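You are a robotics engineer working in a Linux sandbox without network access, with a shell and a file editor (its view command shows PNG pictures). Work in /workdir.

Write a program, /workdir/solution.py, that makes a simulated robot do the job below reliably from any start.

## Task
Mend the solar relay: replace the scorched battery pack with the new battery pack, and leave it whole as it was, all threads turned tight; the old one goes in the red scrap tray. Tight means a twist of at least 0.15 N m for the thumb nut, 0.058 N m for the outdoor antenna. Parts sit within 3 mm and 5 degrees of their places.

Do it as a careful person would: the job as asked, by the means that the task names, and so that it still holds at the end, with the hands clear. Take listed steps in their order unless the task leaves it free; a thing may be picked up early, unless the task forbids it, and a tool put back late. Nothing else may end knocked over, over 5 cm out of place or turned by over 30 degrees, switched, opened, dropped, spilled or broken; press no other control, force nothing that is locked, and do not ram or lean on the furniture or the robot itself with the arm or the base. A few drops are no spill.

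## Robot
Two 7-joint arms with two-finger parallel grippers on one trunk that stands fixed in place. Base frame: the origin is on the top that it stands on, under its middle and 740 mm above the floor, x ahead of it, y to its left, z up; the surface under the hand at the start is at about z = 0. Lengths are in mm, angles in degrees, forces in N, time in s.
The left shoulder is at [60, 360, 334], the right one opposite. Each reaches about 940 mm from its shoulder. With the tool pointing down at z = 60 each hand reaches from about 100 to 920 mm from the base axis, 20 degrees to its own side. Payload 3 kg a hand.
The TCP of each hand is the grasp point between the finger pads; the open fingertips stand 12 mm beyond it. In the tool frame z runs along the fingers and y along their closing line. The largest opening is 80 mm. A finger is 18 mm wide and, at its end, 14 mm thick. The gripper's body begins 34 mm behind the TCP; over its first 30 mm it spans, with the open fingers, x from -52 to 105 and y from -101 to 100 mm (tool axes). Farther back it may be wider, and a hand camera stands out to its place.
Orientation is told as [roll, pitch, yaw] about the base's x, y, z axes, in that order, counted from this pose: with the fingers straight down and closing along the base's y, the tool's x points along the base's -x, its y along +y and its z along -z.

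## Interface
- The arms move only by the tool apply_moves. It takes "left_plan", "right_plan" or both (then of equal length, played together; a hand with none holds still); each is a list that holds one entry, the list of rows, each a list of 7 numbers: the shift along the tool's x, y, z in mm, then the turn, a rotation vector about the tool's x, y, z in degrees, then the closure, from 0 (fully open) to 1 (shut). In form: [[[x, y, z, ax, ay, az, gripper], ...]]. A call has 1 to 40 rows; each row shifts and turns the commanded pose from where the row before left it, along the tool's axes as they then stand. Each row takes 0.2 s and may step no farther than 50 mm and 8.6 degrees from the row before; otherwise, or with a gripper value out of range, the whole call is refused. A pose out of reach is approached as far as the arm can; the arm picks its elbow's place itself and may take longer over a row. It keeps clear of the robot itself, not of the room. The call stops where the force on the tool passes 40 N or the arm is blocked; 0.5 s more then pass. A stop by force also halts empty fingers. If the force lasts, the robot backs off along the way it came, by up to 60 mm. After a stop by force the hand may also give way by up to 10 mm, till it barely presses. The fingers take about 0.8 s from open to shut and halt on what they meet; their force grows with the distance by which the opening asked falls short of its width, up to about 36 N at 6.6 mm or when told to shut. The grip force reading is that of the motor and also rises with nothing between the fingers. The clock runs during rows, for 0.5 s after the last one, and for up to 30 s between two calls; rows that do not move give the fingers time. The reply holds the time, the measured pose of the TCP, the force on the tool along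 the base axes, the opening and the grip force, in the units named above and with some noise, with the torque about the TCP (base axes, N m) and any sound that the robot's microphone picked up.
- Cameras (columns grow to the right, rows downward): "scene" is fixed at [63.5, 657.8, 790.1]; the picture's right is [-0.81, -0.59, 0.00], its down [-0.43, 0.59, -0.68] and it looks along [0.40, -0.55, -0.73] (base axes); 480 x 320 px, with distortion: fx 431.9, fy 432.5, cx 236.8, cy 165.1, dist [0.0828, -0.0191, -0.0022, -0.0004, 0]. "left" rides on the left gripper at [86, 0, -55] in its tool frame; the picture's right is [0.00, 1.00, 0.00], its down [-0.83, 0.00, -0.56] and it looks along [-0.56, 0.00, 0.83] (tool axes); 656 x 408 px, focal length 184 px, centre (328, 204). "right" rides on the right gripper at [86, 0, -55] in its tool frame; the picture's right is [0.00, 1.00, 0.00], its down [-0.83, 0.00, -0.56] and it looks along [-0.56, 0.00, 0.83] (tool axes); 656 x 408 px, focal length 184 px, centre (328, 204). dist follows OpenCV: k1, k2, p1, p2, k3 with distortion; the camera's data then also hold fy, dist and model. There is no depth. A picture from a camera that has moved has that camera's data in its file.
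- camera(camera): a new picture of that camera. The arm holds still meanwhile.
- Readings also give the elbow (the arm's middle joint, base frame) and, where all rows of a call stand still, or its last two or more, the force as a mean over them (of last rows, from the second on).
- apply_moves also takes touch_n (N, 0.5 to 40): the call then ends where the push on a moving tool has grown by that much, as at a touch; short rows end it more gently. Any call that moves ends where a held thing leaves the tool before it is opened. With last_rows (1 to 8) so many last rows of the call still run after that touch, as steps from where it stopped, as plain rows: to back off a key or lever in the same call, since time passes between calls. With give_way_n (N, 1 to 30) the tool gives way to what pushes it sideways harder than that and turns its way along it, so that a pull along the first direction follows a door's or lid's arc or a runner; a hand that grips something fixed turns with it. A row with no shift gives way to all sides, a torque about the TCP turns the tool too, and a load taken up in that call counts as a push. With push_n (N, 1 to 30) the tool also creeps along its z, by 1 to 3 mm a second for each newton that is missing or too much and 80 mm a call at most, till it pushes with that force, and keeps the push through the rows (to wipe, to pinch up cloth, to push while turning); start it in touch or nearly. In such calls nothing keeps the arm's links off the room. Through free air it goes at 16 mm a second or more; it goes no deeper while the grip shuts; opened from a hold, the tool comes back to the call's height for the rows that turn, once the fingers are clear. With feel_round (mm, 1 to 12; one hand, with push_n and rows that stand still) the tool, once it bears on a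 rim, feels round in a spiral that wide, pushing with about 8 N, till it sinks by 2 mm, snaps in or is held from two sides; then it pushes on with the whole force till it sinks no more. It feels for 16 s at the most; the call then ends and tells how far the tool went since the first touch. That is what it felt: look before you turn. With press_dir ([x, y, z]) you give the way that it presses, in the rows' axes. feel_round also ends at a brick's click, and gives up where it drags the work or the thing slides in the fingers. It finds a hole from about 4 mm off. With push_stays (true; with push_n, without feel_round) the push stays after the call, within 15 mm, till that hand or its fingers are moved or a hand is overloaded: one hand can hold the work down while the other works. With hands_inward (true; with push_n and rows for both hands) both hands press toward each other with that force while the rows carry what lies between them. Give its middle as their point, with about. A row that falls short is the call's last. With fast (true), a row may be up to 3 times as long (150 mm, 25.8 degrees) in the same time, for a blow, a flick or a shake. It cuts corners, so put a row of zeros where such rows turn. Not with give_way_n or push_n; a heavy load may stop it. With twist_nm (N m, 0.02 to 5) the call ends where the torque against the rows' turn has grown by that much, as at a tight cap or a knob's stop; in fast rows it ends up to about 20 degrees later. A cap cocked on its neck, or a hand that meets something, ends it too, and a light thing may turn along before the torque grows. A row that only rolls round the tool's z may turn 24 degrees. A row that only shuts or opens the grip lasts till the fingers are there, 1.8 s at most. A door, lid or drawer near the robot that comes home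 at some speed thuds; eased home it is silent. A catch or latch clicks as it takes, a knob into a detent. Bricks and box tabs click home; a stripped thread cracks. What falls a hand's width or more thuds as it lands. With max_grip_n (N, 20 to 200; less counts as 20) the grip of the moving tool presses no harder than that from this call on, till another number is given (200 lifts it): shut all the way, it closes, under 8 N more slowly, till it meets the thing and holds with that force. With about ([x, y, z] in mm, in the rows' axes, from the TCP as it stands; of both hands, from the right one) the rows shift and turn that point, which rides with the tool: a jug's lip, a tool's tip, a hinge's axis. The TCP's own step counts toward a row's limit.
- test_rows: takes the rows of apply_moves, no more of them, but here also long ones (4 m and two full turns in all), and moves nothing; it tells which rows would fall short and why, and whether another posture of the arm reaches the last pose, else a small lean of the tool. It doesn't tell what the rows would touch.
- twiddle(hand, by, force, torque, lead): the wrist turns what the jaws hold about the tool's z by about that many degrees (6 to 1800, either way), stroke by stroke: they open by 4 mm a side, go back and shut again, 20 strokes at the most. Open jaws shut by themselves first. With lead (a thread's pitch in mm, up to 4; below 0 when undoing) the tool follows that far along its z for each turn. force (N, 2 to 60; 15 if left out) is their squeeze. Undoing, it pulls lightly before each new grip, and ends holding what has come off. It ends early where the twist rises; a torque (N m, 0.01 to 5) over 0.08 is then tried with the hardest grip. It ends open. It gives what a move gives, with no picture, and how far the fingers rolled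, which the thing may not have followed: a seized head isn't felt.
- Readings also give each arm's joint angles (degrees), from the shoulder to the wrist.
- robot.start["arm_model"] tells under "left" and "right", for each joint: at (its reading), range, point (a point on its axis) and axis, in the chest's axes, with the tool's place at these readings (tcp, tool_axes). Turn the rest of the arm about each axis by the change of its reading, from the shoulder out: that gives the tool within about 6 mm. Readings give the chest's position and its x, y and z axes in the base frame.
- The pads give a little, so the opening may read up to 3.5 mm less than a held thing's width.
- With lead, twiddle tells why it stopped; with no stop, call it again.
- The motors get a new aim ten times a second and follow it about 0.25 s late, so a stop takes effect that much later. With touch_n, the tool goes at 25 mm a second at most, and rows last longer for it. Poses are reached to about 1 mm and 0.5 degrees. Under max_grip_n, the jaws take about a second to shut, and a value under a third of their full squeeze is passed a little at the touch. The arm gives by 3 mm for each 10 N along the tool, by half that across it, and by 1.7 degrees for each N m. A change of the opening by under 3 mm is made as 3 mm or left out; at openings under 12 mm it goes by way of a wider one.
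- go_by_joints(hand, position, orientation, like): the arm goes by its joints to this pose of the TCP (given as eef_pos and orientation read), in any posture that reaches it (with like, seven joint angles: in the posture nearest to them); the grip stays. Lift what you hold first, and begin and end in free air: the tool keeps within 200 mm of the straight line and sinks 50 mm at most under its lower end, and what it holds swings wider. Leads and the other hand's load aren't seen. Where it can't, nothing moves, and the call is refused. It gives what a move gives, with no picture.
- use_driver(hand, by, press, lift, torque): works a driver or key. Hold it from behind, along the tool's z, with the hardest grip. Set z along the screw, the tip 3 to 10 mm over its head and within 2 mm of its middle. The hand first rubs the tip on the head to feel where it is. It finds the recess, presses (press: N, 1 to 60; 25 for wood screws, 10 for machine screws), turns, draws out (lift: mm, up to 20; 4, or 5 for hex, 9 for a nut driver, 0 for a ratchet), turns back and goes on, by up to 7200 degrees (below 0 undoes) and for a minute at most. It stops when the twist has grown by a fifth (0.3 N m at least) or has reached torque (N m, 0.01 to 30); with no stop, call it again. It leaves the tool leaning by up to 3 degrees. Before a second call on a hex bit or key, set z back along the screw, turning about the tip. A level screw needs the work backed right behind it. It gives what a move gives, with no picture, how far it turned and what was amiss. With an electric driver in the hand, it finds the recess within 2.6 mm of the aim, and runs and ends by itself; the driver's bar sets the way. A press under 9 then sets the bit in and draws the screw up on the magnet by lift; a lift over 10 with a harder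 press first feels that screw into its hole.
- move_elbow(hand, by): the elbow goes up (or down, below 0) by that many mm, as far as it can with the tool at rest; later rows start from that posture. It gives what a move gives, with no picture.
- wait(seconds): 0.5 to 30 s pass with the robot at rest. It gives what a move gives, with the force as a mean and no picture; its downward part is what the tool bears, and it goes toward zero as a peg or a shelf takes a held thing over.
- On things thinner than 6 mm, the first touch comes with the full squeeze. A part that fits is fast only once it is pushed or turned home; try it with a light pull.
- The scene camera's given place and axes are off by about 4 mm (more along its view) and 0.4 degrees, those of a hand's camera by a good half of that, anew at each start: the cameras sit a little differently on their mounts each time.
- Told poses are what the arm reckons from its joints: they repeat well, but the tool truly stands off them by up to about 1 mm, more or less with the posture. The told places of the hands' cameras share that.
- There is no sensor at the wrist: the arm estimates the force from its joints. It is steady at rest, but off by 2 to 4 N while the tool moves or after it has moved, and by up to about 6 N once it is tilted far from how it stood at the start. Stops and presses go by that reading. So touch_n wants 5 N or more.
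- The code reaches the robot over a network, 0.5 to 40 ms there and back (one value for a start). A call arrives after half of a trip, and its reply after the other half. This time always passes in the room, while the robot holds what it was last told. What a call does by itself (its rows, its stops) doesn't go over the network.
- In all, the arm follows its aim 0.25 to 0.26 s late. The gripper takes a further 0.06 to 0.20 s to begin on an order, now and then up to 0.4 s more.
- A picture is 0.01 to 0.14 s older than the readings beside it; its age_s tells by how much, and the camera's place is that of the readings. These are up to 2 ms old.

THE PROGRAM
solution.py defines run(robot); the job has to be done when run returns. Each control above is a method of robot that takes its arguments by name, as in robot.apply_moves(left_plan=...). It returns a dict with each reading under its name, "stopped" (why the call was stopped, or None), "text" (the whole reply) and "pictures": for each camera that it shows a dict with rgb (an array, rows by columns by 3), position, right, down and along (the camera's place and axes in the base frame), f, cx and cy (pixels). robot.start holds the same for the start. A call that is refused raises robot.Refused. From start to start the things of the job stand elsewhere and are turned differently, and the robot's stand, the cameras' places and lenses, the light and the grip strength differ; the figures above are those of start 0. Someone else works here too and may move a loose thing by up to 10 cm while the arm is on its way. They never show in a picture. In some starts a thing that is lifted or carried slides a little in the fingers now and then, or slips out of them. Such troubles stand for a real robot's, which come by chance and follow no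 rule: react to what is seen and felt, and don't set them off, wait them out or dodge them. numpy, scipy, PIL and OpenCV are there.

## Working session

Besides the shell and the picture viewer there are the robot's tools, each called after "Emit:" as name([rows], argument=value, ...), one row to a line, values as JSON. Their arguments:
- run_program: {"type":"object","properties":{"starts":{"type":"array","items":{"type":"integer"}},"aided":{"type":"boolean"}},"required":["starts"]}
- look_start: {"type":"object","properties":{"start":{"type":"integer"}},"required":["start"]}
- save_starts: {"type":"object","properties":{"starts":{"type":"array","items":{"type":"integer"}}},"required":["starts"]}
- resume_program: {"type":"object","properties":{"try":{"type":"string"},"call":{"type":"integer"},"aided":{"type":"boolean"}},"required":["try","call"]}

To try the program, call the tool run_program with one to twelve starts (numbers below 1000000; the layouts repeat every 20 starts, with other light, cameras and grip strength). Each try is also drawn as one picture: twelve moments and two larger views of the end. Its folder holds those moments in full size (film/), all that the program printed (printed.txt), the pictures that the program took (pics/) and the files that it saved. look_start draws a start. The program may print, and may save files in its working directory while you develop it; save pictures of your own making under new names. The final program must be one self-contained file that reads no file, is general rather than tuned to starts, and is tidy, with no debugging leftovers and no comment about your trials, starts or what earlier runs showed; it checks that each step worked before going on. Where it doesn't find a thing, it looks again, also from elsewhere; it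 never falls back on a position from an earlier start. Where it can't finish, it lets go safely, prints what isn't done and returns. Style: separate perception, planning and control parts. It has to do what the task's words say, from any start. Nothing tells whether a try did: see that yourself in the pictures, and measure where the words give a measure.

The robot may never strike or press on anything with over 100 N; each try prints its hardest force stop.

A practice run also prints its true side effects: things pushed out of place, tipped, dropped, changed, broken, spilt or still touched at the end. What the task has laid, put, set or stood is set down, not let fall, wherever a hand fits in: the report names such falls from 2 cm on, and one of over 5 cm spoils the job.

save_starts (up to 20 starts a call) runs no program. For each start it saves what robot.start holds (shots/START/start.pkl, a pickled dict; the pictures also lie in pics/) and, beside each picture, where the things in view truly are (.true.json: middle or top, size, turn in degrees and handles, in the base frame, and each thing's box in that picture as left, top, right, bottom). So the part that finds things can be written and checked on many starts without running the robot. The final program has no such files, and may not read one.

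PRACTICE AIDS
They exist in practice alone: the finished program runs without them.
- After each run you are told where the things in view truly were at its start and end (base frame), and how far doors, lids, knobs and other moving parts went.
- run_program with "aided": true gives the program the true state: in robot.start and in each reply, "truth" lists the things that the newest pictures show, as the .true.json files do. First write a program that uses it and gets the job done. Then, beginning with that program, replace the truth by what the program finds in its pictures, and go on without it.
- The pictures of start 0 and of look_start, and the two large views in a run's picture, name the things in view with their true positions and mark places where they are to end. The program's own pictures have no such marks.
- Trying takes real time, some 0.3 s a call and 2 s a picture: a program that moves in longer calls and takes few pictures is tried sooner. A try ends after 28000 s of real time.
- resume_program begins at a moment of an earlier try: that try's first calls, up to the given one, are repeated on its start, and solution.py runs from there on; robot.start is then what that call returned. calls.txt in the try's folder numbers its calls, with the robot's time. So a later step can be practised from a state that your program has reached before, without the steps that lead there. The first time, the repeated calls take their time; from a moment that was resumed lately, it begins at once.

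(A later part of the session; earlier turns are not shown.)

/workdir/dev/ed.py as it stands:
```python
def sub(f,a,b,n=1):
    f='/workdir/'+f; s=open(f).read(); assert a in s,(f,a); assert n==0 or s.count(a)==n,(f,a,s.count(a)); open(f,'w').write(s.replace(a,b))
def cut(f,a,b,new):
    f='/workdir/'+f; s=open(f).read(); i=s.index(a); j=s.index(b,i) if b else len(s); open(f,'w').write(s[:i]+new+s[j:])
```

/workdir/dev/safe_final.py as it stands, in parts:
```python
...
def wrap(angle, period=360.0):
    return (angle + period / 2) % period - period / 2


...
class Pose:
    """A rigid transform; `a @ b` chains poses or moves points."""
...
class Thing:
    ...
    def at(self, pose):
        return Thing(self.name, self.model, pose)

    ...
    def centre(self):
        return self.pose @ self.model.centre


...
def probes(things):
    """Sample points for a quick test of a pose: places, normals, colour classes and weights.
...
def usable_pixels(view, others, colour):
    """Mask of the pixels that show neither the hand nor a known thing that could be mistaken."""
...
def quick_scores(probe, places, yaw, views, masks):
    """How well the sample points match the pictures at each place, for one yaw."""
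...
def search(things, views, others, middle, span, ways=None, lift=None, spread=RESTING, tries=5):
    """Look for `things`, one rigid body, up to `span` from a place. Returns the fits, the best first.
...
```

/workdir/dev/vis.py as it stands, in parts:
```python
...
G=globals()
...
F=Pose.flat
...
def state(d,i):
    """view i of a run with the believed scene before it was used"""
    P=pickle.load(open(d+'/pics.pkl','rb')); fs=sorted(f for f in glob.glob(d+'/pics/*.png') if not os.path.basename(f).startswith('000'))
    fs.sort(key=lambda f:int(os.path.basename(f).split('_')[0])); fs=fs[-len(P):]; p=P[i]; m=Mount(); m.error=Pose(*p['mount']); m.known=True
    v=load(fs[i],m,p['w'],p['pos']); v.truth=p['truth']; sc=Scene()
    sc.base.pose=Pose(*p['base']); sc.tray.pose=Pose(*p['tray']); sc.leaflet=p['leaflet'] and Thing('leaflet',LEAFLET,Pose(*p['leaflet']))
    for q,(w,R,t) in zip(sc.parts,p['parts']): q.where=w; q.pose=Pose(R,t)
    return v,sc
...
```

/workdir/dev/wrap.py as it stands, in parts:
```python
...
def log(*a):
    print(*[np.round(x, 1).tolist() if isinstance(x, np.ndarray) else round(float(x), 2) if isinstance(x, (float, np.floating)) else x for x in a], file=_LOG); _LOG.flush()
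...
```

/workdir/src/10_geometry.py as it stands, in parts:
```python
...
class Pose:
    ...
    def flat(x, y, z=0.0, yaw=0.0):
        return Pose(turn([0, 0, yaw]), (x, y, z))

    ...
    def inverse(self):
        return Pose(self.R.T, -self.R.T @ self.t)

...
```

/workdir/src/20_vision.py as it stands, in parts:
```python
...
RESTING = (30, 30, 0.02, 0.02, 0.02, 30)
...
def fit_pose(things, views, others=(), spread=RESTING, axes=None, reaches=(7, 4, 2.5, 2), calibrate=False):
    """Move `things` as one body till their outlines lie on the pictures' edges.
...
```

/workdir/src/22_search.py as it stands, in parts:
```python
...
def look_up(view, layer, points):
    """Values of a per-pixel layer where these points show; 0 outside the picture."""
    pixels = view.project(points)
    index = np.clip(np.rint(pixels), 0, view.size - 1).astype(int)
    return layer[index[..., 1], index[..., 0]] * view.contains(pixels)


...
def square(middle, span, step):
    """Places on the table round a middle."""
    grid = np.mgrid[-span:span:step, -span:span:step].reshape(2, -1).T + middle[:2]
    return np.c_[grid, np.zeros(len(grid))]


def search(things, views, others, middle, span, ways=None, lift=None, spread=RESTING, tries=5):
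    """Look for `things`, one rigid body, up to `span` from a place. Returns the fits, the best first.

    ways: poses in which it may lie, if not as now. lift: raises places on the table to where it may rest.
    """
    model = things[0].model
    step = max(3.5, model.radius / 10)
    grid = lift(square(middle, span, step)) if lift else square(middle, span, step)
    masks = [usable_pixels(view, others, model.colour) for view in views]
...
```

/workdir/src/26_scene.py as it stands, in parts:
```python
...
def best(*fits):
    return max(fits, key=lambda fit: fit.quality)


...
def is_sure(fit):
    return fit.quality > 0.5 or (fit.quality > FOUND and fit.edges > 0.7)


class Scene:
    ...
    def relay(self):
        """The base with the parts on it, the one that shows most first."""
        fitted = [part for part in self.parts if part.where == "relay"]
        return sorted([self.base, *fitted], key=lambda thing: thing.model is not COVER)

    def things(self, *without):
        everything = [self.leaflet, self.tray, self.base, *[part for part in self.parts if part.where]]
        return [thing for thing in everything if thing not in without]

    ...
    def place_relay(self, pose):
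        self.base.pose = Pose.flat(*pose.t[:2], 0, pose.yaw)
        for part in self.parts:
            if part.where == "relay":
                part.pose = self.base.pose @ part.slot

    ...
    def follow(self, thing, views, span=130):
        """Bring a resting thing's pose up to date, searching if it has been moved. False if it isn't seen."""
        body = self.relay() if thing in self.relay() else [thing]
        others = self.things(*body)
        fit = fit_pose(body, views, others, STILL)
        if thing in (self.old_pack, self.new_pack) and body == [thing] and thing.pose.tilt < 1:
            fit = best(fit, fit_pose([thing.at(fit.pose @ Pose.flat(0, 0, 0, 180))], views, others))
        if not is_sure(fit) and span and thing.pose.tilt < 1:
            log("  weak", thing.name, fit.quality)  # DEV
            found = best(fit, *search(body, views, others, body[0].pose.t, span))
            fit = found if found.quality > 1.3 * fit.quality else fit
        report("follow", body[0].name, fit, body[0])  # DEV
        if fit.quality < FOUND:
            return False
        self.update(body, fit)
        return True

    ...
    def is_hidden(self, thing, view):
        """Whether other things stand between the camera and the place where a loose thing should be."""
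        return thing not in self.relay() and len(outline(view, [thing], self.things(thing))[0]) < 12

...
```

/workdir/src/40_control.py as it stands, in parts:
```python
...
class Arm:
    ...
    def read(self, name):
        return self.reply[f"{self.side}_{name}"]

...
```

View /workdir/pics/m.png

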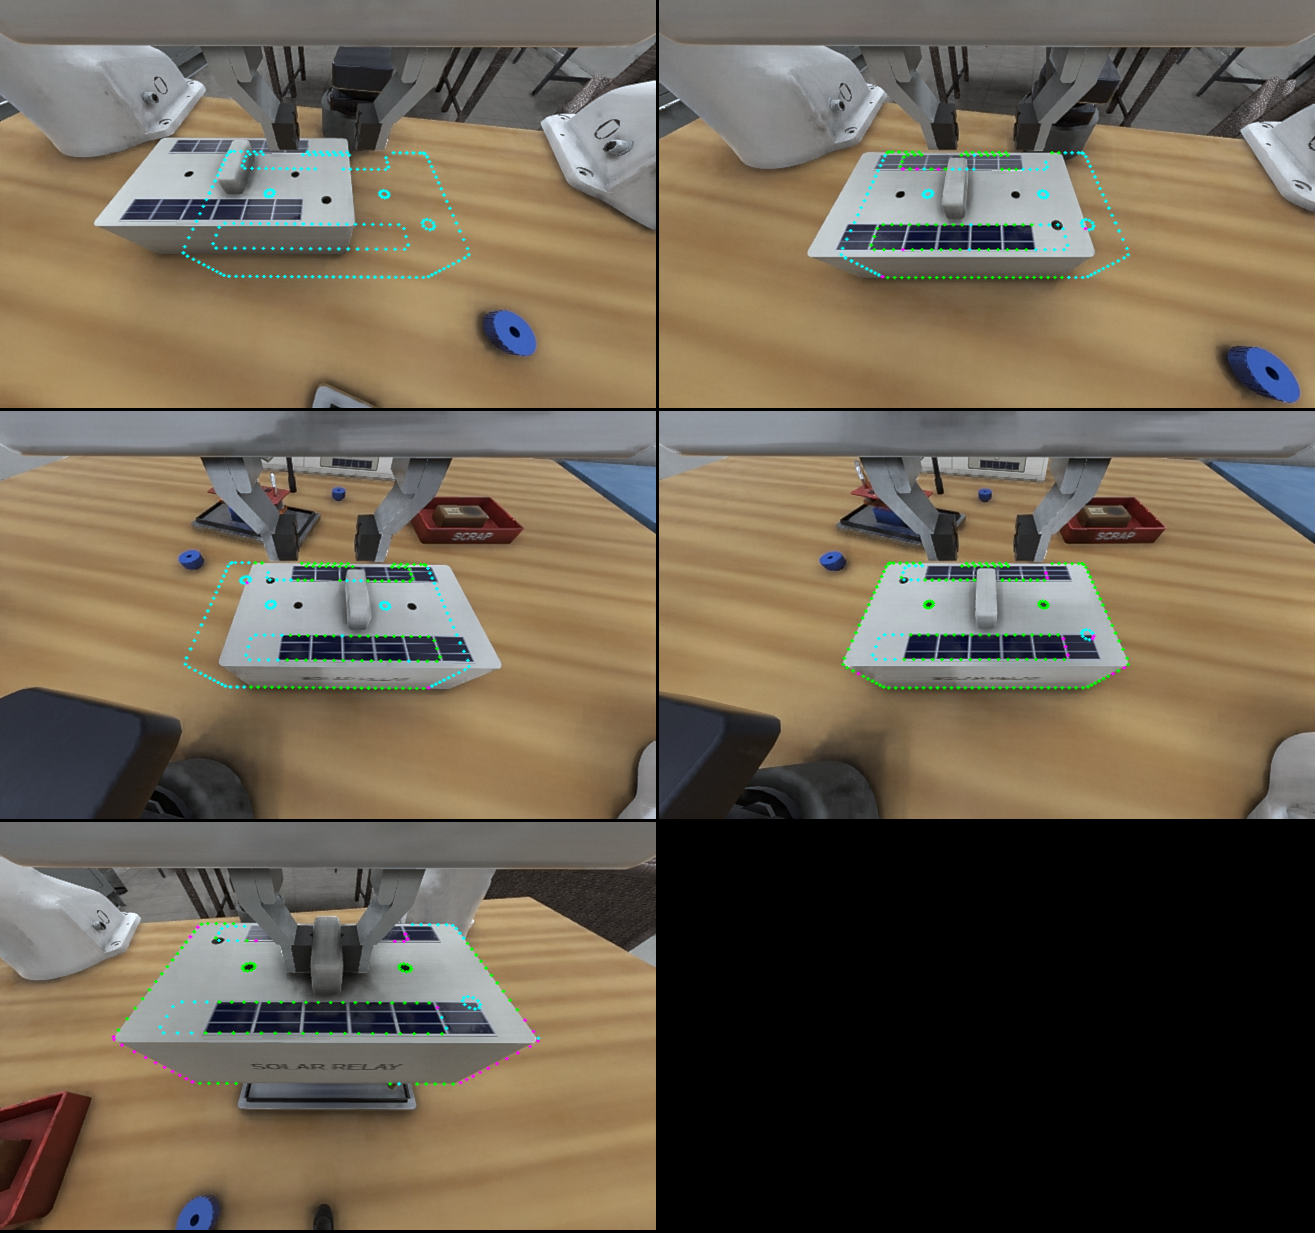

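```bash
cd /workdir; cat > /tmp/a.py <<'E'
exec(open('/workdir/dev/vis.py').read())
d='runs/047_start1111'
for i in (73,74,75,76):
    v,sc=state(d,i); c=sc.parts[3]
    t=time.time()
    fits=search([c],[v],sc.things(c),c.pose.t,130)
    print(i,round(time.time()-t,1),[(round(f.quality,2),f.pose.t[:2].round().tolist(),round(f.pose.yaw)) for f in fits])
    f=fit_pose([c.at(F(165.3,-83.9,0,-79.6))],[v],sc.things(c)); print('  true',f.quality,f.edges,f.area,f.pose.t)
    pr=probes([c.at(Pose())]); m=[usable_pixels(v,sc.things(c),GREY)]
    for dy in (-20,-10,0,10,20,30):
        print('   ',dy,[round(float(quick_scores(pr,np.array([[165.3,-83.9+dy,0]]),y,[v],m)[0]),2) for y in (-79.6,100.4)],end='')
    print()
E
python3 /tmp/a.py; cat src/30_planning.py
```

```text
73 0.2 [(np.float64(0.35), [161.0, -63.0], -80), (np.float64(0.3), [173.0, -125.0], 101), (np.float64(0.29), [161.0, -62.0], 101), (np.float64(0.18), [177.0, -147.0], -79), (np.float64(0.04), [156.0, -106.0], 28)]
  true 0.8910142349851997 0.937799043062201 0.9501121179178915 [165.2 -84.3  -0. ]
    -20 [0.21, 0.26]    -10 [0.38, 0.31]    0 [0.56, 0.37]    10 [0.41, 0.32]    20 [0.29, 0.3]    30 [0.34, 0.24]
74 0.3 [(np.float64(0.34), [161.0, -63.0], -80), (np.float64(0.29), [173.0, -125.0], 100), (np.float64(0.27), [161.0, -62.0], 100), (np.float64(0.11), [149.0, 2.0], -80), (np.float64(0.01), [127.0, -13.0], 4)]
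  true 0.8691404621993358 0.9315068493150684 0.9330478491257577 [165.3 -84.   -0. ]
    -20 [0.27, 0.35]    -10 [0.44, 0.41]    0 [0.63, 0.41]    10 [0.41, 0.34]    20 [0.41, 0.37]    30 [0.33, 0.24]
75 0.2 [(np.float64(0.71), [165.0, -84.0], 100), (np.float64(0.34), [161.0, -63.0], -80), (np.float64(0.17), [177.0, -146.0], -80), (np.float64(0.16), [181.0, -170.0], 100), (np.float64(0.02), [173.0, -142.0], 159)]
  true 0.9071089592102758 0.9631336405529954 0.9418308332470328 [165.3 -83.9  -0. ]
    -20 [0.39, 0.48]    -10 [0.46, 0.5]    0 [0.65, 0.55]    10 [0.53, 0.47]    20 [0.44, 0.38]    30 [0.3, 0.25]
76 0.2 [(np.float64(0.94), [165.0, -84.0], -80), (np.float64(0.7), [165.0, -84.0], 100), (np.float64(0.21), [177.0, -145.0], 100), (np.float64(0.04), [196.0, -94.0], -159)]
  true 0.9349344590191719 0.9858490566037735 0.9483545708711218 [165.4 -83.8  -0. ]
    -20 [0.35, 0.43]    -10 [0.53, 0.54]    0 [0.68, 0.59]    10 [0.51, 0.44]    20 [0.38, 0.35]    30 [0.25, 0.17]
# =============================================================================
# Planning
# =============================================================================
# A stance is a pose of the tool as (x, y, z, yaw, lean about its x, lean about its y).
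# Its yaw is not wrapped: it tells how far the wrist is wound.

WRIST_IN_TOOL = (0, 0, -215)
CEILING = 480
MOST_LEAN = 56


def upright(x, y, z, yaw):
    return np.array([x, y, z, yaw, 0.0, 0.0])


def changed(stance, z=None, yaw=None):
    return np.r_[stance[:2], stance[2] if z is None else z, stance[3] if yaw is None else yaw, stance[4:]]


def backed(stance, distance):
    """The stance drawn back along the tool's axis."""
    return np.r_[tool_pose(stance) @ (0, 0, -distance), stance[3:]]


def lean_of(tool):
    return 180 - tool.tilt


def tool_pose(stance):
    return Pose(turn([0, 0, stance[3]]) @ DOWN @ turn([stance[4], stance[5], 0]), stance[:3])


def stance_of(pose, near_yaw):
    down = -pose.R[2]
    axis = np.cross(down, (0, 0, 1))
    lean = unit(axis) * math.degrees(math.atan2(np.linalg.norm(axis), down[2]))
    yaw = Pose(pose.R @ turn(lean).T @ DOWN).yaw
    return np.r_[pose.t, near_yaw + wrap(yaw - near_yaw), lean[:2]]


def between(start, goal, step):
    """Stances from start to goal, close enough for one row each."""
    gap = np.asarray(goal) - start
    n = max(1, math.ceil(np.linalg.norm(gap[:3]) / step), math.ceil(np.linalg.norm(gap[3:]) / 8.2))
    return list(np.linspace(start, goal, n + 1)[1:])


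class Reach:
    """Where one arm works well with the tool pointing down."""

    NEAR, FAR, CAMERA_NEAR, OTHER_NEAR = 285, 788, 228, 190
    WRIST = (-190, 100)

    def __init__(self, side):
        self.refused = []
        self.sign = 1 if side == "left" else -1
        self.shoulder = np.array([60.0, 360.0 * self.sign])
        self.open_side = (-80 * self.sign, -45 * self.sign)
        self.rest = upright(280, 670 * self.sign, 380, 50 * self.sign)

    def distance(self, place):
        return np.linalg.norm(np.asarray(place)[..., :2] - self.shoulder, axis=-1)

    def bearing(self, place):
        way = np.asarray(place)[..., :2] - self.shoulder
        return np.degrees(np.arctan2(way[..., 1], way[..., 0]))

    def place_at(self, distance, bearing):
        return self.shoulder + distance * np.array([math.cos(math.radians(bearing)), math.sin(math.radians(bearing))])

    def yaw_at(self, place, wrist):
        return self.bearing(place) + self.sign * wrist

    def wrist(self, stance):
        return self.sign * (stance[3] - self.bearing(stance))

    def stance_for(self, tool):
        """The stance for a pose of the tool, with the wrist wound to lie nearest to the middle of its range."""
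        return stance_of(tool, self.yaw_at(tool.t, sum(self.WRIST) / 2))

    def covers(self, place):
        return (self.NEAR < self.distance(place)) & (self.distance(place) < self.FAR)

    def allows(self, stance):
        wrist, camera = tool_pose(stance) @ [WRIST_IN_TOOL, (113, 0, -50)]
        return (self.covers(wrist) and self.distance(camera) >= self.CAMERA_NEAR
                and self.WRIST[0] <= self.wrist(stance) <= self.WRIST[1])

    def ease(self, stance):
        """By how much the wrist keeps off the limits of its reach and off the other arm's shoulder."""
        wrist = tool_pose(stance) @ WRIST_IN_TOOL
        own, other = self.distance(wrist), self.distance(wrist * (1, -1, 1))
        return min(own - self.NEAR, self.FAR - own, other - self.OTHER_NEAR)

    def has_refused(self, stance):
        """Whether the arm has already failed to get to a stance like this one."""
        return any((np.abs(stance - other) < (20, 20, 60, 35, 15, 15)).all() for other in self.refused)

    def nearest(self, place, margin=90):
        """The place nearest to the given one where the wrist may turn all round."""
        own, other = self.distance(CELLS), self.distance(CELLS * (1, -1))
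        places = CELLS[(self.NEAR + margin < own) & (own < self.FAR - margin) & (other > self.OTHER_NEAR + margin)]
        return places[np.linalg.norm(places - place[:2], axis=1).argmin()]


def slab(x0, x1, y0, y1, z):
    x, y = np.meshgrid(*[np.linspace(a, b, math.ceil(abs(b - a) / 9) + 1) for a, b in ((x0, x1), (y0, y1))])
    return np.c_[x.ravel(), y.ravel(), np.full(x.size, z)]


def hand_slabs(opening, least=None):
    """The underside of gripper, camera and fingers as (x0, x1, y0, y1, z), in the tool frame.

    least: the narrowest opening that the fingers pass through, if they move.
    """
    slabs = [(-26, 26, -101, 101, -34), (-33, 33, -101, 101, -48), (-53, -26, -17, 17, -44), (26, 114, -35, 35, -46)]
    inner = (opening if least is None else least) / 2
    return slabs + [(-9, 9, *sorted((side * inner, side * (opening / 2 + outer))), z)
                    for side in (1, -1) for outer, z in ((14, 12), (21, -6), (40, -20))]


@functools.lru_cache(64)
def hand_points(opening, least=None):
    return np.vstack([slab(*bounds) for bounds in hand_slabs(opening, least)])


def misses(tool, opening, cloud, margin=0.5):
    """Whether the open hand, coming along its axis to a pose, misses all points of a cloud."""
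    local = tool.inverse() @ cloud
    x, y, z = local[(np.abs(local[:, :2]) < 115 + margin).all(1)].T
    return not any(((z < low + margin) & (x0 - margin < x) & (x < x1 + margin) & (y0 - margin < y) & (y < y1 + margin)).any()
                   for x0, x1, y0, y1, low in hand_slabs(opening)[::-1])


def cloud_of(things):
    """Points on the edges and on the tops of things."""
    surface = np.max([tops(thing) for thing in things], axis=0)
    return np.vstack([np.c_[CELLS[surface > 0], surface[surface > 0]], *[t.pose @ t.model.skin for t in things]])


def footprint(model):
    """Points that cover a model's underside."""
    low, high = model.corners.min(0), model.corners.max(0)
    return slab(low[0], high[0], low[1], high[1], low[2])


WRIST_POINTS = np.vstack([slab(-33, 33, -101, 101, -75), slab(-33, 33, -101, 101, -100), ring(50, -80),
                          ring(63, -130), ring(63, -180), ring(110, -230), ring(110, -300)])


def slack(heights, stance, points):
    """By how much points that ride with the tool clear what is under them."""
    if math.hypot(*stance[4:]) > 20:
        points = np.vstack([points, WRIST_POINTS])
    points = tool_pose(stance) @ points
    return float((points[:, 2] - cell_values(heights, points)).min())


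def swing(reach, start, goal):
    """Stances a third of a row apart that swing round the shoulder from start to goal."""
    ends = np.array([[reach.distance(s), reach.bearing(s), *s[2:]] for s in (start, goal)])
    length = math.hypot(ends[1, 0] - ends[0, 0], ends[:, 0].max() * math.radians(ends[1, 1] - ends[0, 1]))
    rows = max(1, math.ceil(length / 34), math.ceil(np.linalg.norm(goal[3:] - start[3:]) / 8.1))
    return [np.r_[reach.place_at(*row[:2]), row[2:]] for row in np.linspace(*ends, 3 * rows + 1)[1:]]


def route(reach, corners, heights, points, floor):
    """Stances past these corners, no higher than the things below demand and no lower than floor."""
    start, goal = corners[0], corners[-1]
    path = [start, *[stance for a, b in zip(corners, corners[1:]) for stance in swing(reach, a, b)]]
    need = np.array([stance[2] - slack(heights, stance, points) + 10 for stance in path])
    need = np.array([need[max(0, i - 4):i + 5].max() for i in range(0, len(need), 3)])
    need = np.minimum(np.maximum.accumulate(need), np.maximum.accumulate(need[::-1])[::-1])
    gone = np.arange(len(need)) * 25
    z = np.max([need, np.full(len(need), floor), start[2] - gone, goal[2] - gone[::-1]], axis=0)
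    path = [start, *[changed(stance, z=height) for stance, height in zip(path[::3], z)], goal]
    return [stance for a, b in zip(path, path[1:]) if np.abs(b - a).max() > 0.01 for stance in between(a, b, 45)]


def way_out(start, heights, points):
    """Stances that take the hand out of the margin round a tall thing, if it stands within that."""
    def is_clear(stance):
        return stance[2] - slack(heights, stance, points) < CEILING - 10

    if is_clear(start):
        return []
    heights = grown(heights, 4)
    steps = [np.r_[shift, yaw, 0, 0] for radius in (0, 10, 25) for shift in ring(radius, 0, n=8) for yaw in (0, -15, 15)]
    goal = next((start + step for step in sorted(steps, key=np.linalg.norm) if is_clear(start + step)), start)
    return between(start, goal, 10)


def routes(reach, start, goal, heights, points, floor):
    """Ways from start to goal, short and low ones first. The wrist turns on the way or at one place."""
    def wound(place, like):
        return np.r_[place[:2], like[2], reach.yaw_at(place, reach.wrist(like)), like[4:]]

    out = way_out(start, heights, points)
    start = out[-1] if out else start
    bearing = (reach.bearing(start) + reach.bearing(goal)) / 2
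    places = [start, goal, reach.place_at(420, bearing), reach.place_at(600, bearing)]
    plans = [[start, goal], *[[start, wound(place, start), wound(place, goal), goal] for place in places]]
    ways = [out + (route(reach, corners, heights, points, floor) or [goal]) for corners in plans]
    costs = [(max(stance[2] for stance in way), len(way)) for way in ways]
    order = sorted(range(len(ways)), key=lambda i: costs[i][0] / 8 + costs[i][1])
    return [ways[i] for i in order if costs[i][0] < CEILING]


def is_over_table(tool, opening):
    return (hand_points(opening) @ tool.R[2]).min() + tool.t[2] > 1.5


def rests_clear(tool, opening):
    """Whether the hand can stand at a pose over an empty table, with its closing line level."""
    return lean_of(tool) < MOST_LEAN and abs(tool.R[2, 1]) < 0.1 and is_over_table(tool, opening)


def behind(skin, centre, heading):
    """Poses of the tool with the shut fingertips just behind a body that is to be pushed along a heading."""
    for lean, yaw in itertools.product((0, 15, -15, 30, -30, 45, -45), (0, 180, 90, 270)):
        R = turn([0, 0, heading + yaw]) @ DOWN @ turn([0, lean, 0])
        tips = rect(18, 28, 12) @ R.T
        start = Pose.flat(*(centre - tips.mean(0))[:2], skin[:, 2].min() + 2 - tips[:, 2].min(), heading)
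        tools = (Pose(R, start @ (-back, 0, 0)) for back in range(12, 90, 2))
        yield from itertools.islice((tool for tool in tools if misses(tool, 0, skin, 2)), 1)


def is_inside(points, model, margin):
    return any((points @ solid.normals.T < solid.offsets + margin).all(1).any() for solid in model.solids)


class Planner:
    """Chooses how to grip one part and where to put it next, on its way to "relay", "tray" or "table"."""

    COMFORT, PATIENCE = 35, 16

    def __init__(self, scene, part, goal, main, helper):
        self.scene, self.part, self.goal, self.main, self.helper = scene, part, goal, main, helper
        self.reaches = [main, helper]
        self.takers = self.reaches if goal == "tray" else [main]
        self.heights = scene.heights(part)
        self.roomy = grown(self.heights, 12)
        self.round_relay = scene.heights(part, *scene.relay())
        self.usual_grips = [grip for grip in part.upright_grips() if not grip.cost]
        self.dead_ends = set()
        self.spots = functools.cache(lambda: self.free_spots(15) + self.free_spots(50))
        self.rests, self.landing = functools.cache(self.find_rests), functools.cache(self.find_landing)
        self.righting_grips, self.shapes = functools.cache(self.find_righting_grips), functools.cache(self.find_shapes)
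        self.goes_direct = functools.cache(lambda reach, grip: bool(self.direct(reach, grip)))

    def stance(self, reach, tool, heights, opening):
        """The stance for a pose of the tool, or None if it is out of reach or not clear."""
        stance = reach.stance_for(tool)
        clear = reach.allows(stance) and slack(heights, stance, hand_points(opening)) > 1.5
        return stance if clear and not reach.has_refused(stance) else None

    def variants(self, pose, in_slot=False):
        """The poses of a round part that are as good as this one."""
        if self.part.model.period:
            return [pose]
        ends = [pose, flipped(pose)] if self.part.model is SLEEVE and pose.tilt > 45 else [pose]
        return [end @ Pose.flat(0, 0, 0, yaw) for end in ends for yaw in (self.part.yaws if in_slot else ALL_ROUND)]

    # ----- where to put it -----

    def free_spots(self, ease):
        """Poses on bare wood, the best first, that leave room for the hand wherever it has yet to work."""
        scene, part = self.scene, self.part
        free = scene.wood & (self.heights == 0)
        room = cv2.distanceTransform(free.astype(np.uint8), cv2.DIST_L2, 5) * CELL
        loose = [other for other in scene.parts if other is not part and other.where in ("table", "astray")]
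        keep_off = [(other.centre, other.opening / 2 + 45) for other in loose]
        if part.model.height > 40:
            sooner = [other for other in loose if scene.parts.index(other) > scene.parts.index(part)]
            keep_off += [(scene.base.pose @ (*stud, 0), 140) for stud in STUDS]
            keep_off += [(other.centre, 140) for other in [scene.tray, *sooner]]
        for place, radius in keep_off:
            room[np.linalg.norm(CELLS - place[:2], axis=-1) < radius - ease] = 0
        places = CELLS[::4, ::4][room[::4, ::4] > 15]
        places = places[np.any([reach.covers(places) for reach in self.takers], axis=0)]
        cramped = sum(np.maximum(0, 240 - np.linalg.norm(places - fixture.pose.t[:2], axis=1)) for fixture in FIXTURES)
        way = np.linalg.norm(places - scene.base.centre[:2], axis=1) + 2 * cramped
        spots = []
        for yaw in range(0, 360 if part.model.period else 1, 20):
            covered = (Pose.flat(0, 0, 0, yaw) @ footprint(part.model))[:, :2]
            least = cell_values(room, places[:, None] + covered).min(1)
            cost = way + 3 * np.maximum(0, 50 - least)
            cost += 0.7 * abs(wrap(yaw - part.pose.yaw)) * bool(part.model.period)
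            spots += [(c, *place, yaw) for c, place in zip(cost[least > 15], places[least > 15])]
        return [Pose.flat(x, y, 0, yaw) for _, x, y, yaw in sorted(spots)]

    def find_rests(self, axis):
        """Costs and poses in which the part may be let go, the best first; a squat one settles from a little tip."""
        rests = []
        for rank, way in enumerate(self.part.ways):
            most = min(self.part.tip, 18) if rank else self.part.tip
            rests += [(500 * rank + 8 * abs(tip), resting(self.part.model, way @ turn(tip * np.array(axis))))
                      for tip in sorted(range(-most, most + 1, 6), key=abs)]
        return rests

    def find_landing(self, grip):
        """The pose nearest to upright in which a grip can set the part down on an empty table, and its cost."""
        for cost, pose in self.rests(tuple(grip.pose.R[:, 1].round(3))):
            if rests_clear(pose @ grip.pose, grip.opening):
                return pose, cost + lean_of(pose @ grip.pose)
        return None, math.inf

    def direct(self, reach, grip):
        """Pairs of stance and target with which this grip takes the part straight to the relay or the tray."""
        part, scene = self.part, self.scene
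        if self.goal == "relay" and reach is self.main and grip.proper:
            options = [(self.stance(reach, target @ grip.pose, self.round_relay, part.opening), target)
                       for target in self.variants(scene.base.pose @ part.slot, True)]
            return [option for option in options if option[0] is not None]
        way = min(part.ways, key=lambda way: lean_of(Pose(way) @ grip.pose))
        if self.goal == "tray" and lean_of(Pose(way) @ grip.pose) < 3:
            options = []
            for lean, x, yaw in itertools.product((0, 14, -14, 24, -24), (0, -20, 20), range(0, 360, 30)):
                lying = resting(part.model, way @ turn(lean * grip.pose.R[:, 1]))
                target = scene.tray.pose @ Pose.flat(x, 0, TRAY_FLOOR, yaw) @ lying
                stance = self.stance(reach, target @ grip.pose, self.heights, grip.width + 8)
                if stance is not None and reach.ease(stance) > 10:
                    cost = (abs(lean) + abs(x) / 5 + abs(wrap(yaw, 180)) / 8 + abs(reach.wrist(stance) + 45) / 30
                            + max(0, self.COMFORT - reach.ease(stance)))
                    options.append((cost, stance, target))
            return [option[1:] for option in sorted(options, key=lambda option: option[0])[:1]]
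        return []

    def leads_on(self, pose):
        """Whether the part, laid at a pose, is easily picked up again and taken to its goal or set more upright."""
        way = self.part.way_of(pose)
        if cell_values(self.heights, pose @ self.part.model.skin).any():
            return False
        grips = self.righting_grips(way) if way else self.usual_grips
        for (tool, grip), reach in itertools.product(self.approaches(pose, grips), self.takers):
            stance = self.stance(reach, tool, self.roomy, grip.opening)
            if stance is not None and reach.ease(stance) > self.COMFORT:
                if way and misses(tool, grip.opening, self.shapes()[0], 10):
                    return True
                if not way and (self.goal == "table" or self.goes_direct(reach, grip)):
                    return True
        return False

    def find_righting_grips(self, way):
        """From each side, the best grip that takes the part, lying this way on an empty table, nearer to upright."""
        pose = resting(self.part.model, self.part.ways[way])
        grips = [grip for grip in self.part.leaning_grips if rests_clear(pose @ grip.pose, grip.opening)
                 and self.landing(grip)[1] < 500 * way and self.is_safe(grip)]
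        grips.sort(key=lambda grip: grip.cost + self.landing(grip)[1], reverse=True)
        return list({grip.pose.R.round(2).tobytes(): grip for grip in grips}.values())

    def aside(self, reach, grip):
        """Pairs of stance and target with which this grip sets the part down at the best spot on the table."""
        lying, _ = self.landing(grip)
        for spot in self.spots() if lying else ():
            if reach.covers(spot.t):
                options = [(self.stance(reach, place @ lying @ grip.pose, self.roomy, grip.opening), place @ lying)
                           for place in self.variants(spot)]
                options = [(stance, target) for stance, target in options
                           if stance is not None and reach.ease(stance) > self.COMFORT]
                if self.part.way_of(lying):
                    options = [option for option in options if self.leads_on(settled(self.part, option[1], 0))]
                if options and self.leads_on(settled(self.part, options[0][1], 0)):
                    return options
        return []

    def put(self, reach, grip, wrist):
        """Where the held part goes next, as (where, stance, target) with the wrist near an angle; or None."""
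        options = self.direct(reach, grip)
        where, options = (self.goal, options) if options else ("table", self.aside(reach, grip))
        return (where, *min(options, key=lambda option: abs(reach.wrist(option[0]) - wrist))) if options else None

    # ----- how to take it -----

    def approaches(self, pose, grips, in_slot=False):
        """Pairs of tool pose and grip that take the part, at a pose, from above and without touching the table."""
        axes = np.array([grip.pose.R for grip in grips]).reshape(-1, 3, 3)
        for variant in self.variants(pose, in_slot):
            _, closing, pointing = (variant.R[2] @ axes).T
            for index in np.flatnonzero((-pointing > math.cos(math.radians(MOST_LEAN))) & (np.abs(closing) < 0.55)):
                grip = grips[index]
                if is_over_table(variant @ grip.pose, grip.opening):
                    yield variant @ grip.pose, grip

    def is_safe(self, grip):
        """Whether the hand touches the part with its pads only."""
        model = self.part.model
        return not grip.cost or ((grip.pose.inverse() @ model.corners)[:, 2].min() > -30
                                 and not is_inside(grip.pose @ hand_points(grip.width + 5), model, 1))

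    def pick(self, start):
        """The best (reach, stance, grip) from which the part can be put somewhere useful, or None."""
        part = self.part
        if part.where in ("relay", "studs"):
            approaches = self.approaches(part.pose, self.usual_grips, in_slot=True)
            return self.best_pick([self.main], self.round_relay, approaches, start)
        approaches = self.approaches(part.pose, part.upright_grips(part.where == "table"))
        return self.best_pick(self.reaches, self.heights, approaches, start) or self.tight_pick(part.pose, start)

    def find_shapes(self):
        """The exact shapes of the other things, as a cloud, and the heights of what the hand has to keep well off."""
        things = self.scene.things(self.part, self.scene.leaflet)
        return cloud_of(things), self.scene.heights(self.part, *things)

    def tight_pick(self, pose, start):
        """Where the usual grips have no room to spare, try all grips against the exact shapes."""
        part, choice = self.part, None
        cloud, heights = self.shapes()
        ranked = sorted(self.approaches(pose, part.upright_grips(part.where == "table") + part.leaning_grips),
                        key=lambda option: lean_of(option[0]) + option[1].cost + self.landing(option[1])[1])
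        free = ((tool, grip) for tool, grip in ranked if misses(tool, grip.opening, cloud) and self.is_safe(grip))
        while not choice and len(self.dead_ends) < self.PATIENCE and (batch := list(itertools.islice(free, 150))):
            choice = self.best_pick(self.reaches, heights, batch, start)
        return choice

    def best_pick(self, reaches, heights, approaches, start):
        options = []
        for (tool, grip), reach in itertools.product(approaches, reaches):
            stance = self.stance(reach, tool, heights, grip.opening)
            if stance is not None:
                wrist = reach.wrist(stance)
                cost = (grip.cost + 2 * abs(stance[4]) + abs(stance[5]) + 120 * (reach is self.helper)
                        + 0.5 * abs(wrist + 45) + 0.15 * abs(wrist - reach.wrist(start))
                        + (0 if self.goes_direct(reach, grip) else 400 + self.landing(grip)[1])
                        + 30 * max(0, self.COMFORT - 10 - reach.ease(stance)))
                options.append((cost, reach, stance, grip))
        for cost, reach, stance, grip in sorted(options, key=lambda option: option[0]):
            if cost < math.inf and (reach, grip) not in self.dead_ends and len(self.dead_ends) < self.PATIENCE:
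                if self.goes_direct(reach, grip) or self.aside(reach, grip):
                    return reach, stance, grip
                self.dead_ends.add((reach, grip))
        return None

    # ----- how to free it -----

    def shove(self, start):
        """(reach, first stance, last stance) of a push with shut fingers after which the part can be gripped."""
        part = self.part
        skin = part.pose @ part.model.skin
        surface = np.max([tops(thing) for thing in self.scene.things(part)], axis=0)
        cloud, heights = self.shapes()
        for length, heading in itertools.product((35, 70, 110), range(0, 360, 20)):
            steps = np.outer(np.linspace(0, length, length // 8), turn([0, 0, heading])[:, 0])
            end = part.pose.shifted(*steps[-1] * 0.8)
            if (cell_values(surface, skin + steps[1:, None]) > skin[:, 2] + 1).any():
                continue
            if not cell_values(grown(np.uint8(self.scene.wood), 60), end.t):
                continue
            pushes = ((reach, *[self.stance(reach, tool.shifted(*step), heights, 0) for step in (steps[0], steps[-1])])
                      for tool in behind(skin, part.centre, heading)
                      if all(misses(tool.shifted(*step), 0, cloud) for step in steps) for reach in self.reaches)
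            push = next((push for push in pushes if push[1] is not None and push[2] is not None), None)
            if push and self.tight_pick(end, start):
                return push
        return None
```

```bash
cd /workdir; cat > /tmp/a.py <<'E'
import re,glob,numpy as np,collections
S=collections.defaultdict(list)
for f in sorted(glob.glob('runs/0*/log.txt')):
    n=int(f.split('/')[1][:3])
    step=''
    for l in open(f):
        if l.startswith('====='): step=l.split()[1]
        m=re.match(r'\s+(follow|held|seated|thread|flat) (.*?) q (\S+) e (\S+) n (\d+) moved \[(.*?)\] (\S+) tilt',l)
        if m:
            d=np.array(eval(m[6]))
            if n in (44,46,47,43): S[m[1],m[2]].append((float(m[3]),float(m[4])))
            if m[1]=='follow' and np.linalg.norm(d)>12 and n>=30 and n not in (45,): print(f[5:-8],step,m[2],m[3],m[4],d,m[7])
for k,v in sorted(S.items()):
    v=np.array(v); print(k,len(v),'q',np.percentile(v[:,0],[0,1,5,50]).round(2),'e',np.percentile(v[:,1],[0,1,5,50]).round(2))
E
python3 /tmp/a.py
```

```text
033_start217 9 old pack 0.14 0.24 [ 78.6 -63.8   0. ] 17.1
035_start205 13 sleeve 0.79 0.84 [-57.5  -8.4   0. ] 1.5
035_start237 11 clamp 0.45 0.46 [-61.8  23.3  -0. ] 23.2
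035_start238 13 sleeve 0.89 0.91 [-42.4 -32.7   0. ] -30.2
035_start238 13 sleeve 0.76 0.88 [-24.7 -19.6   0. ] -3.5
037_start251 3 thumb nut 0.51 0.74 [15.4 80.6  0. ] -6.6
037_start257 4 tray 0.11 0.47 [ -2.5 -23.6  -0. ] 8.9
037_start257 4 tray 0.27 0.41 [ -2.5 -24.3  -0. ] -14.7
039_start400 11 clamp 0.76 0.77 [42.5 36.5  0. ] 1.7
039_start400 11 clamp 0.77 0.81 [15.2 15.1 -0. ] -2.7
044_start1101 14 board 0.06 0.13 [-28.1 -41.5   0. ] -0.5
044_start1105 14 board 0.89 0.97 [46.3 18.2 -0. ] -3.1
044_start1105 14 board 0.92 0.99 [40.3 16.  -0. ] -3.6
047_start1111 15 cover 0.35 0.47 [-11.5 -52.   -0. ] 0.5
047_start1111 15 cover 0.71 0.83 [  3.9 -20.6  -0. ] -3.6
047_start1119 11 clamp 0.81 0.85 [-23.6  52.    0. ] 0.9
047_start1124 10 new pack 0.89 1.0 [13.6 55.9 -0. ] 1.2
047_start1124 10 new pack 0.9 1.0 [ 6.8 25.8 -0. ] -1.3
('flat', 'cover') 63 q [0.61 0.62 0.67 0.82] e [0.75 0.76 0.8  0.89]
('follow', 'antenna') 63 q [0.68 0.71 0.83 0.91] e [0.87 0.91 0.98 1.  ]
('follow', 'board') 71 q [0.06 0.54 0.82 0.9 ] e [0.13 0.66 0.92 0.97]
('follow', 'clamp') 65 q [0.58 0.59 0.63 0.76] e [0.61 0.62 0.65 0.79]
('follow', 'cover') 524 q [0.33 0.57 0.66 0.83] e [0.45 0.66 0.73 0.88]
('follow', 'new pack') 60 q [0.48 0.56 0.64 0.79] e [0.71 0.76 0.83 0.93]
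('follow', 'old pack') 25 q [0.33 0.34 0.4  0.58] e [0.52 0.52 0.54 0.73]
('follow', 'relay') 514 q [0.52 0.58 0.7  0.84] e [0.62 0.67 0.78 0.92]
('follow', 'sleeve') 127 q [0.29 0.33 0.42 0.78] e [0.38 0.44 0.56 0.86]
('follow', 'thumb nut') 125 q [0.47 0.49 0.6  0.84] e [0.67 0.68 0.73 0.91]
('follow', 'tray') 22 q [0.56 0.56 0.57 0.89] e [0.62 0.63 0.68 0.91]
('held', 'antenna') 40 q [0.82 0.83 0.88 0.95] e [0.84 0.86 0.91 1.  ]
('held', 'board') 44 q [0.77 0.77 0.8  0.89] e [0.84 0.84 0.85 0.94]
('held', 'clamp') 41 q [0.58 0.6  0.63 0.75] e [0.67 0.67 0.7  0.79]
('held', 'cover') 104 q [0.53 0.53 0.54 0.6 ] e [0.61 0.62 0.62 0.69]
('held', 'new pack') 27 q [0.62 0.63 0.64 0.86] e [0.76 0.77 0.8  0.94]
('held', 'old pack') 21 q [0.43 0.44 0.46 0.62] e [0.51 0.52 0.57 0.73]
('held', 'sleeve') 109 q [0.38 0.38 0.42 0.56] e [0.47 0.47 0.5  0.65]
('held', 'thumb nut') 80 q [0.71 0.73 0.75 0.9 ] e [0.77 0.81 0.82 0.96]
('seated', 'antenna') 36 q [0.79 0.8  0.84 0.9 ] e [0.94 0.94 0.95 1.  ]
('seated', 'board') 20 q [0.75 0.75 0.77 0.86] e [0.88 0.88 0.89 0.95]
('seated', 'clamp') 20 q [0.71 0.72 0.77 0.85] e [0.81 0.82 0.87 0.96]
('seated', 'cover') 37 q [0.87 0.87 0.89 0.93] e [0.9  0.9  0.92 0.98]
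('seated', 'new pack') 20 q [0.77 0.77 0.77 0.86] e [0.87 0.87 0.87 0.95]
('seated', 'sleeve') 42 q [0.66 0.67 0.69 0.83] e [0.78 0.79 0.82 0.9 ]
('seated', 'thumb nut') 74 q [0.69 0.73 0.76 0.88] e [0.8  0.84 0.86 0.95]
('thread', 'antenna') 44 q [0.7  0.7  0.74 0.85] e [0.76 0.76 0.8  0.92]
('thread', 'thumb nut') 85 q [0.48 0.49 0.54 0.73] e [0.54 0.54 0.6  0.79]
```

```bash
cd /workdir; cat > dev/displace.py <<'E'
"""Replay hover pictures with the belief displaced, as if someone had moved the thing."""
exec(open('/workdir/dev/vis.py').read())
import re,collections
log=lambda *a:None; report=lambda *a:None
G['log']=log; G['report']=report
rng=np.random.default_rng(1); res=collections.defaultdict(lambda:[0,0,0,0]); names=sys.argv[1].split(',')
for d in sorted(glob.glob('/workdir/runs/04[47]_start*')):
    L=[l for l in open(d+'/log.txt') if 'gap' not in l]
    for k,l in enumerate(L):
        m=re.match(r'#\d+ pic (\d+)',l)
        if not m or not L[k+1].startswith('   follow') or 'test' not in L[k-2]: continue
        mm=re.match(r'\s+follow (.*?) q (\S+) e (\S+) n (\d+) moved \[(.*?)\] (\S+) tilt',L[k+1])
        if np.linalg.norm(eval(mm[5]))>3 or float(mm[2])<.4: continue
        v,sc=state(d,int(m[1]))
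        c=[p for p in sc.parts+[sc.base] if p.name==mm[1] and getattr(p,'where','relay')]
        c=min(c,key=lambda p:np.linalg.norm(p.centre[:2]-v.hand.pose.t[:2]))
        inrel=c in sc.relay(); name='RELAY '+c.name if inrel else c.name
        if names!=['all'] and name not in names: continue
        t=sc.base if inrel else c; true=t.pose
        for _ in range(2):
            a=rng.uniform(0,6.28); r=rng.uniform(10,100); p=F(*(true.t[:2]+r*np.array([np.cos(a),np.sin(a)])),true.t[2],true.yaw+rng.uniform(-15,15))
            if inrel: sc.place_relay(p)
            else: t.pose=p
            if not inrel and sc.is_hidden(t,v): res[name][3]+=1; continue
            ok=sc.follow(t,[v])
            e=np.linalg.norm(t.pose.t-true.t); y=abs(wrap(t.pose.yaw-true.yaw,t.model.period)) if t.model.period else 0
            good=e<4 and y<5
            res[name][0 if ok and good else 1 if ok else 2]+=1
            if ok and not good: print(d[-14:],m[1],name,round(e),round(y))
for k,v in res.items(): print(k,'right/wrong/unseen/hidden',v)
E
time python3 dev/displace.py all
```

```text
/044_start1100 30 RELAY relay 10 180
/044_start1100 34 RELAY relay 1 180
/044_start1100 34 RELAY relay 1 180
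/044_start1102 34 RELAY relay 0 180
/044_start1102 42 RELAY relay 9 180
/044_start1102 42 RELAY relay 1 180
/044_start1102 46 RELAY relay 0 180
/044_start1102 50 new pack 14 180
/044_start1103 26 RELAY cover 8 180
/044_start1103 30 RELAY relay 1 180
/044_start1103 30 RELAY relay 1 180
/044_start1103 34 RELAY relay 0 180
/044_start1103 74 cover 20 180
/044_start1105 34 RELAY relay 0 180
/044_start1105 42 RELAY relay 7 0
/044_start1106 34 RELAY relay 0 180
/044_start1106 46 RELAY relay 0 180
/044_start1108 34 RELAY relay 0 180
/044_start1108 34 RELAY relay 0 180
/044_start1108 38 RELAY relay 1 180
/044_start1108 76 cover 6 0
/044_start1109 34 RELAY relay 9 0
/044_start1109 34 RELAY relay 15 180
/047_start1110 30 RELAY relay 0 180
/047_start1110 30 RELAY relay 0 180
/047_start1110 34 RELAY relay 18 180
/047_start1110 38 RELAY relay 10 0
/047_start1111 30 RELAY relay 1 180
/047_start1111 34 RELAY relay 25 180
/047_start1111 76 cover 0 180
/047_start1111 76 cover 0 180
/047_start1111 88 cover 0 180
/047_start1111 88 cover 0 180
/047_start1111 100 cover 0 180
/047_start1111 100 cover 0 180
/047_start1111 112 cover 0 180
/047_start1111 112 cover 0 180
/047_start1111 124 cover 0 180
/047_start1111 124 cover 0 180
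/047_start1111 136 cover 0 180
/047_start1111 136 cover 0 180
/047_start1111 148 cover 0 180
/047_start1111 148 cover 0 180
/047_start1112 38 RELAY relay 0 180
/047_start1112 42 RELAY relay 10 0
/047_start1113 34 RELAY relay 0 180
/047_start1113 42 RELAY relay 0 180
/047_start1113 42 RELAY relay 9 0
/047_start1113 54 clamp 13 0
/047_start1114 30 RELAY relay 0 180
/047_start1114 50 RELAY relay 9 0
/047_start1115 30 RELAY relay 1 180
/047_start1115 34 RELAY relay 0 180
/047_start1115 34 RELAY relay 0 180
/047_start1115 38 RELAY relay 17 180
/047_start1115 42 RELAY relay 0 180
/047_start1116 30 RELAY relay 1 180
/047_start1117 34 RELAY relay 9 0
/047_start1117 34 RELAY relay 18 180
/047_start1117 38 RELAY relay 1 180
/047_start1117 42 RELAY relay 10 180
/047_start1117 50 RELAY relay 1 180
/047_start1118 34 RELAY relay 0 180
/047_start1118 34 RELAY relay 0 180
/047_start1118 43 RELAY relay 1 180
/047_start1119 34 RELAY relay 0 180
/047_start1119 42 RELAY relay 9 0
/047_start1119 42 RELAY relay 0 180
/047_start1119 59 clamp 13 0
/047_start1124 50 RELAY relay 1 180
RELAY cover right/wrong/unseen/hidden [201, 1, 0, 0]
RELAY relay right/wrong/unseen/hidden [155, 50, 9, 0]
new pack right/wrong/unseen/hidden [48, 1, 1, 0]
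clamp right/wrong/unseen/hidden [40, 2, 0, 0]
sleeve right/wrong/unseen/hidden [70, 0, 0, 12]
board right/wrong/unseen/hidden [43, 0, 1, 0]
cover right/wrong/unseen/hidden [38, 16, 0, 0]
thumb nut right/wrong/unseen/hidden [70, 0, 0, 6]
antenna right/wrong/unseen/hidden [38, 0, 0, 0]
old pack right/wrong/unseen/hidden [6, 0, 0, 0]
real	3m18.480s
user	3m18.215s
sys	0m0.590s
```

```bash
cd /workdir; cat > /tmp/e.py <<'E'
exec(open('/workdir/dev/ed.py').read())
cut('src/22_search.py','def search(',None,'''def climb(probe, place, yaw, step, views, masks):
    """From a place and yaw, go uphill in the quick score by fine steps. Returns the score and the pose."""
    for _ in range(4):
        close = place + np.mgrid[-2:3, -2:3, :1].reshape(3, -1).T * step / 3
        scores = {turned: quick_scores(probe, close, turned, views, masks) for turned in yaw + np.arange(-6, 7, 3)}
        yaw = max(scores, key=lambda turned: scores[turned].max())
        before, place = place, close[scores[yaw].argmax()]
        if np.abs(place - before).max() < step / 2:
            break
    return scores[yaw].max(), Pose.flat(*place, yaw)


def search(things, views, others, middle, span, ways=None, lift=None, spread=RESTING, tries=5, yaws=None):
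    """Look for `things`, one rigid body, up to `span` from a place. Returns the fits, the best first.

    ways: poses in which it may lie, if not as now. lift: raises places on the table to where it may rest.
    yaws: those that it may have, 10 degrees apart, if not all.
    """
    model = things[0].model
    step = max(3.5, model.radius / 10)
    grid = lift(square(middle, span, step)) if lift else square(middle, span, step)
    masks = [usable_pixels(view, others, model.colour) for view in views]
    blurred = [cv2.blur(view.fit[model.colour] * mask, (5, 5)) for view, mask in zip(views, masks)]
    guesses = []
    for lying in ways or [Pose.flat(0, 0, things[0].pose.t[2])]:
        body = [t.at(lying @ things[0].pose.inverse() @ t.pose) for t in things]
        probe = probes(body)
        main = probe[0][(probe[2] == model.colour) & (probe[3] > 0)]
        spots = grid[:, None] + (main[:8] - main.mean(0)) * 0.3 + main.mean(0)
        hits = sum(look_up(view, layer, spots).mean(1) for view, layer in zip(views, blurred))
        share = hits / (0.3 + sum(look_up(view, mask, spots).mean(1) for view, mask in zip(views, masks)))
        period = model.period if abs(lying.R[2, 2]) > 0.99 else 360
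        turns = np.arange(0, max(1, period), 10) if yaws is None or not period else yaws
        likely = np.argsort(-share)[:45000 // len(turns)]
        places = grid[likely[share[likely] > 0.12]]
        if not len(places):
            continue
        scores = np.array([quick_scores(probe, places, yaw, views, masks) for yaw in turns])
        for rank in range(tries):
            i, j = np.unravel_index(scores.argmax(), scores.shape)
            score, place = climb(probe, places[j], turns[i], step, views, masks)
            guesses.append((score * (1 if rank else 1.2), [t.at(place @ t.pose) for t in body]))
            near = np.linalg.norm(places - places[j], axis=1) < min(0.6 * model.radius, 3 * step + 2 * rank * step)
            scores[np.ix_(np.abs(wrap(turns - turns[i], 10 * len(turns))) < 45, near)] = -1
    guesses.sort(key=lambda guess: -guess[0])
    fits = [fit_pose(body, views, others, spread, reaches=(6, 4, 3, 2))
            for score, body in guesses[:tries + 3 * len(ways or ())] if score > 0.45 * guesses[0][0] > 0]
    return sorted(fits, key=lambda fit: -fit.quality)


''')
sub('src/26_scene.py','''        if thing in (self.old_pack, self.new_pack) and body == [thing] and thing.pose.tilt < 1:
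            fit = best(fit, fit_pose([thing.at(fit.pose @ Pose.flat(0, 0, 0, 180))], views, others))
        if not is_sure(fit) and span and thing.pose.tilt < 1:
            log("  weak", thing.name, fit.quality)  # DEV
            found = best(fit, *search(body, views, others, body[0].pose.t, span))
            fit = found if found.quality > 1.3 * fit.quality else fit
''','''        if not is_sure(fit) and span and thing.pose.tilt < 1:
            log("  weak", thing.name, fit.quality)  # DEV
            yaws = thing.pose.yaw + np.arange(-90, 90, 10)
            found = best(fit, *search(body, views, others, body[0].pose.t, span, yaws=yaws))
            fit = found if found.quality > 1.3 * fit.quality else fit
        if thing not in self.relay() and thing.model.period == 360 and thing.pose.tilt < 1:
            fit = best(fit, fit_pose([thing.at(fit.pose @ Pose.flat(0, 0, 0, 180))], views, others))
''')
E
python3 /tmp/e.py; sed -i 's/for d in sorted(glob.glob(.\/workdir\/runs\/04\[47\]_start\*.)):/for d in sorted(glob.glob("\/workdir\/runs\/04[47]_start*")):\n    if d.endswith("1111"): continue/' dev/displace.py; grep -n period src/10_geometry.py; time python3 dev/displace.py all
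```

```text
10:def wrap(angle, period=360.0):
11:    return (angle + period / 2) % period - period / 2
120:    def __init__(self, solids, spacing=4.0, period=360.0):
121:        self.solids, self.period = solids, period
/044_start1100 42 RELAY relay 10 0
/044_start1100 42 RELAY relay 14 0
/044_start1101 34 RELAY relay 15 0
/044_start1102 34 RELAY relay 10 0
/044_start1102 42 RELAY relay 10 0
/044_start1103 42 RELAY relay 11 0
/044_start1107 42 RELAY relay 10 0
/044_start1108 34 RELAY relay 12 0
/044_start1108 42 RELAY relay 15 0
/044_start1109 34 RELAY relay 9 0
/047_start1110 38 RELAY relay 10 0
/047_start1110 42 RELAY relay 6 0
/047_start1113 42 RELAY relay 10 0
/047_start1114 50 RELAY relay 10 0
/047_start1116 30 RELAY relay 9 0
/047_start1116 38 RELAY relay 10 0
/047_start1116 38 RELAY relay 10 0
/047_start1117 30 RELAY relay 9 0
/047_start1117 34 RELAY relay 12 0
/047_start1117 38 RELAY relay 11 0
/047_start1117 50 RELAY relay 10 0
/047_start1117 50 RELAY relay 10 0
/047_start1118 34 RELAY relay 13 0
/047_start1118 43 RELAY relay 9 0
/047_start1118 43 RELAY relay 10 0
/047_start1124 34 RELAY relay 15 0
/047_start1124 42 RELAY relay 10 0
RELAY cover right/wrong/unseen/hidden [193, 0, 1, 0]
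RELAY relay right/wrong/unseen/hidden [171, 27, 6, 0]
new pack right/wrong/unseen/hidden [48, 0, 0, 0]
clamp right/wrong/unseen/hidden [40, 0, 0, 0]
sleeve right/wrong/unseen/hidden [73, 0, 0, 5]
board right/wrong/unseen/hidden [42, 0, 0, 0]
cover right/wrong/unseen/hidden [40, 0, 0, 0]
thumb nut right/wrong/unseen/hidden [69, 0, 0, 7]
antenna right/wrong/unseen/hidden [38, 0, 0, 0]
old pack right/wrong/unseen/hidden [6, 0, 0, 0]
real	2m50.437s
user	2m50.221s
sys	0m0.624s
```

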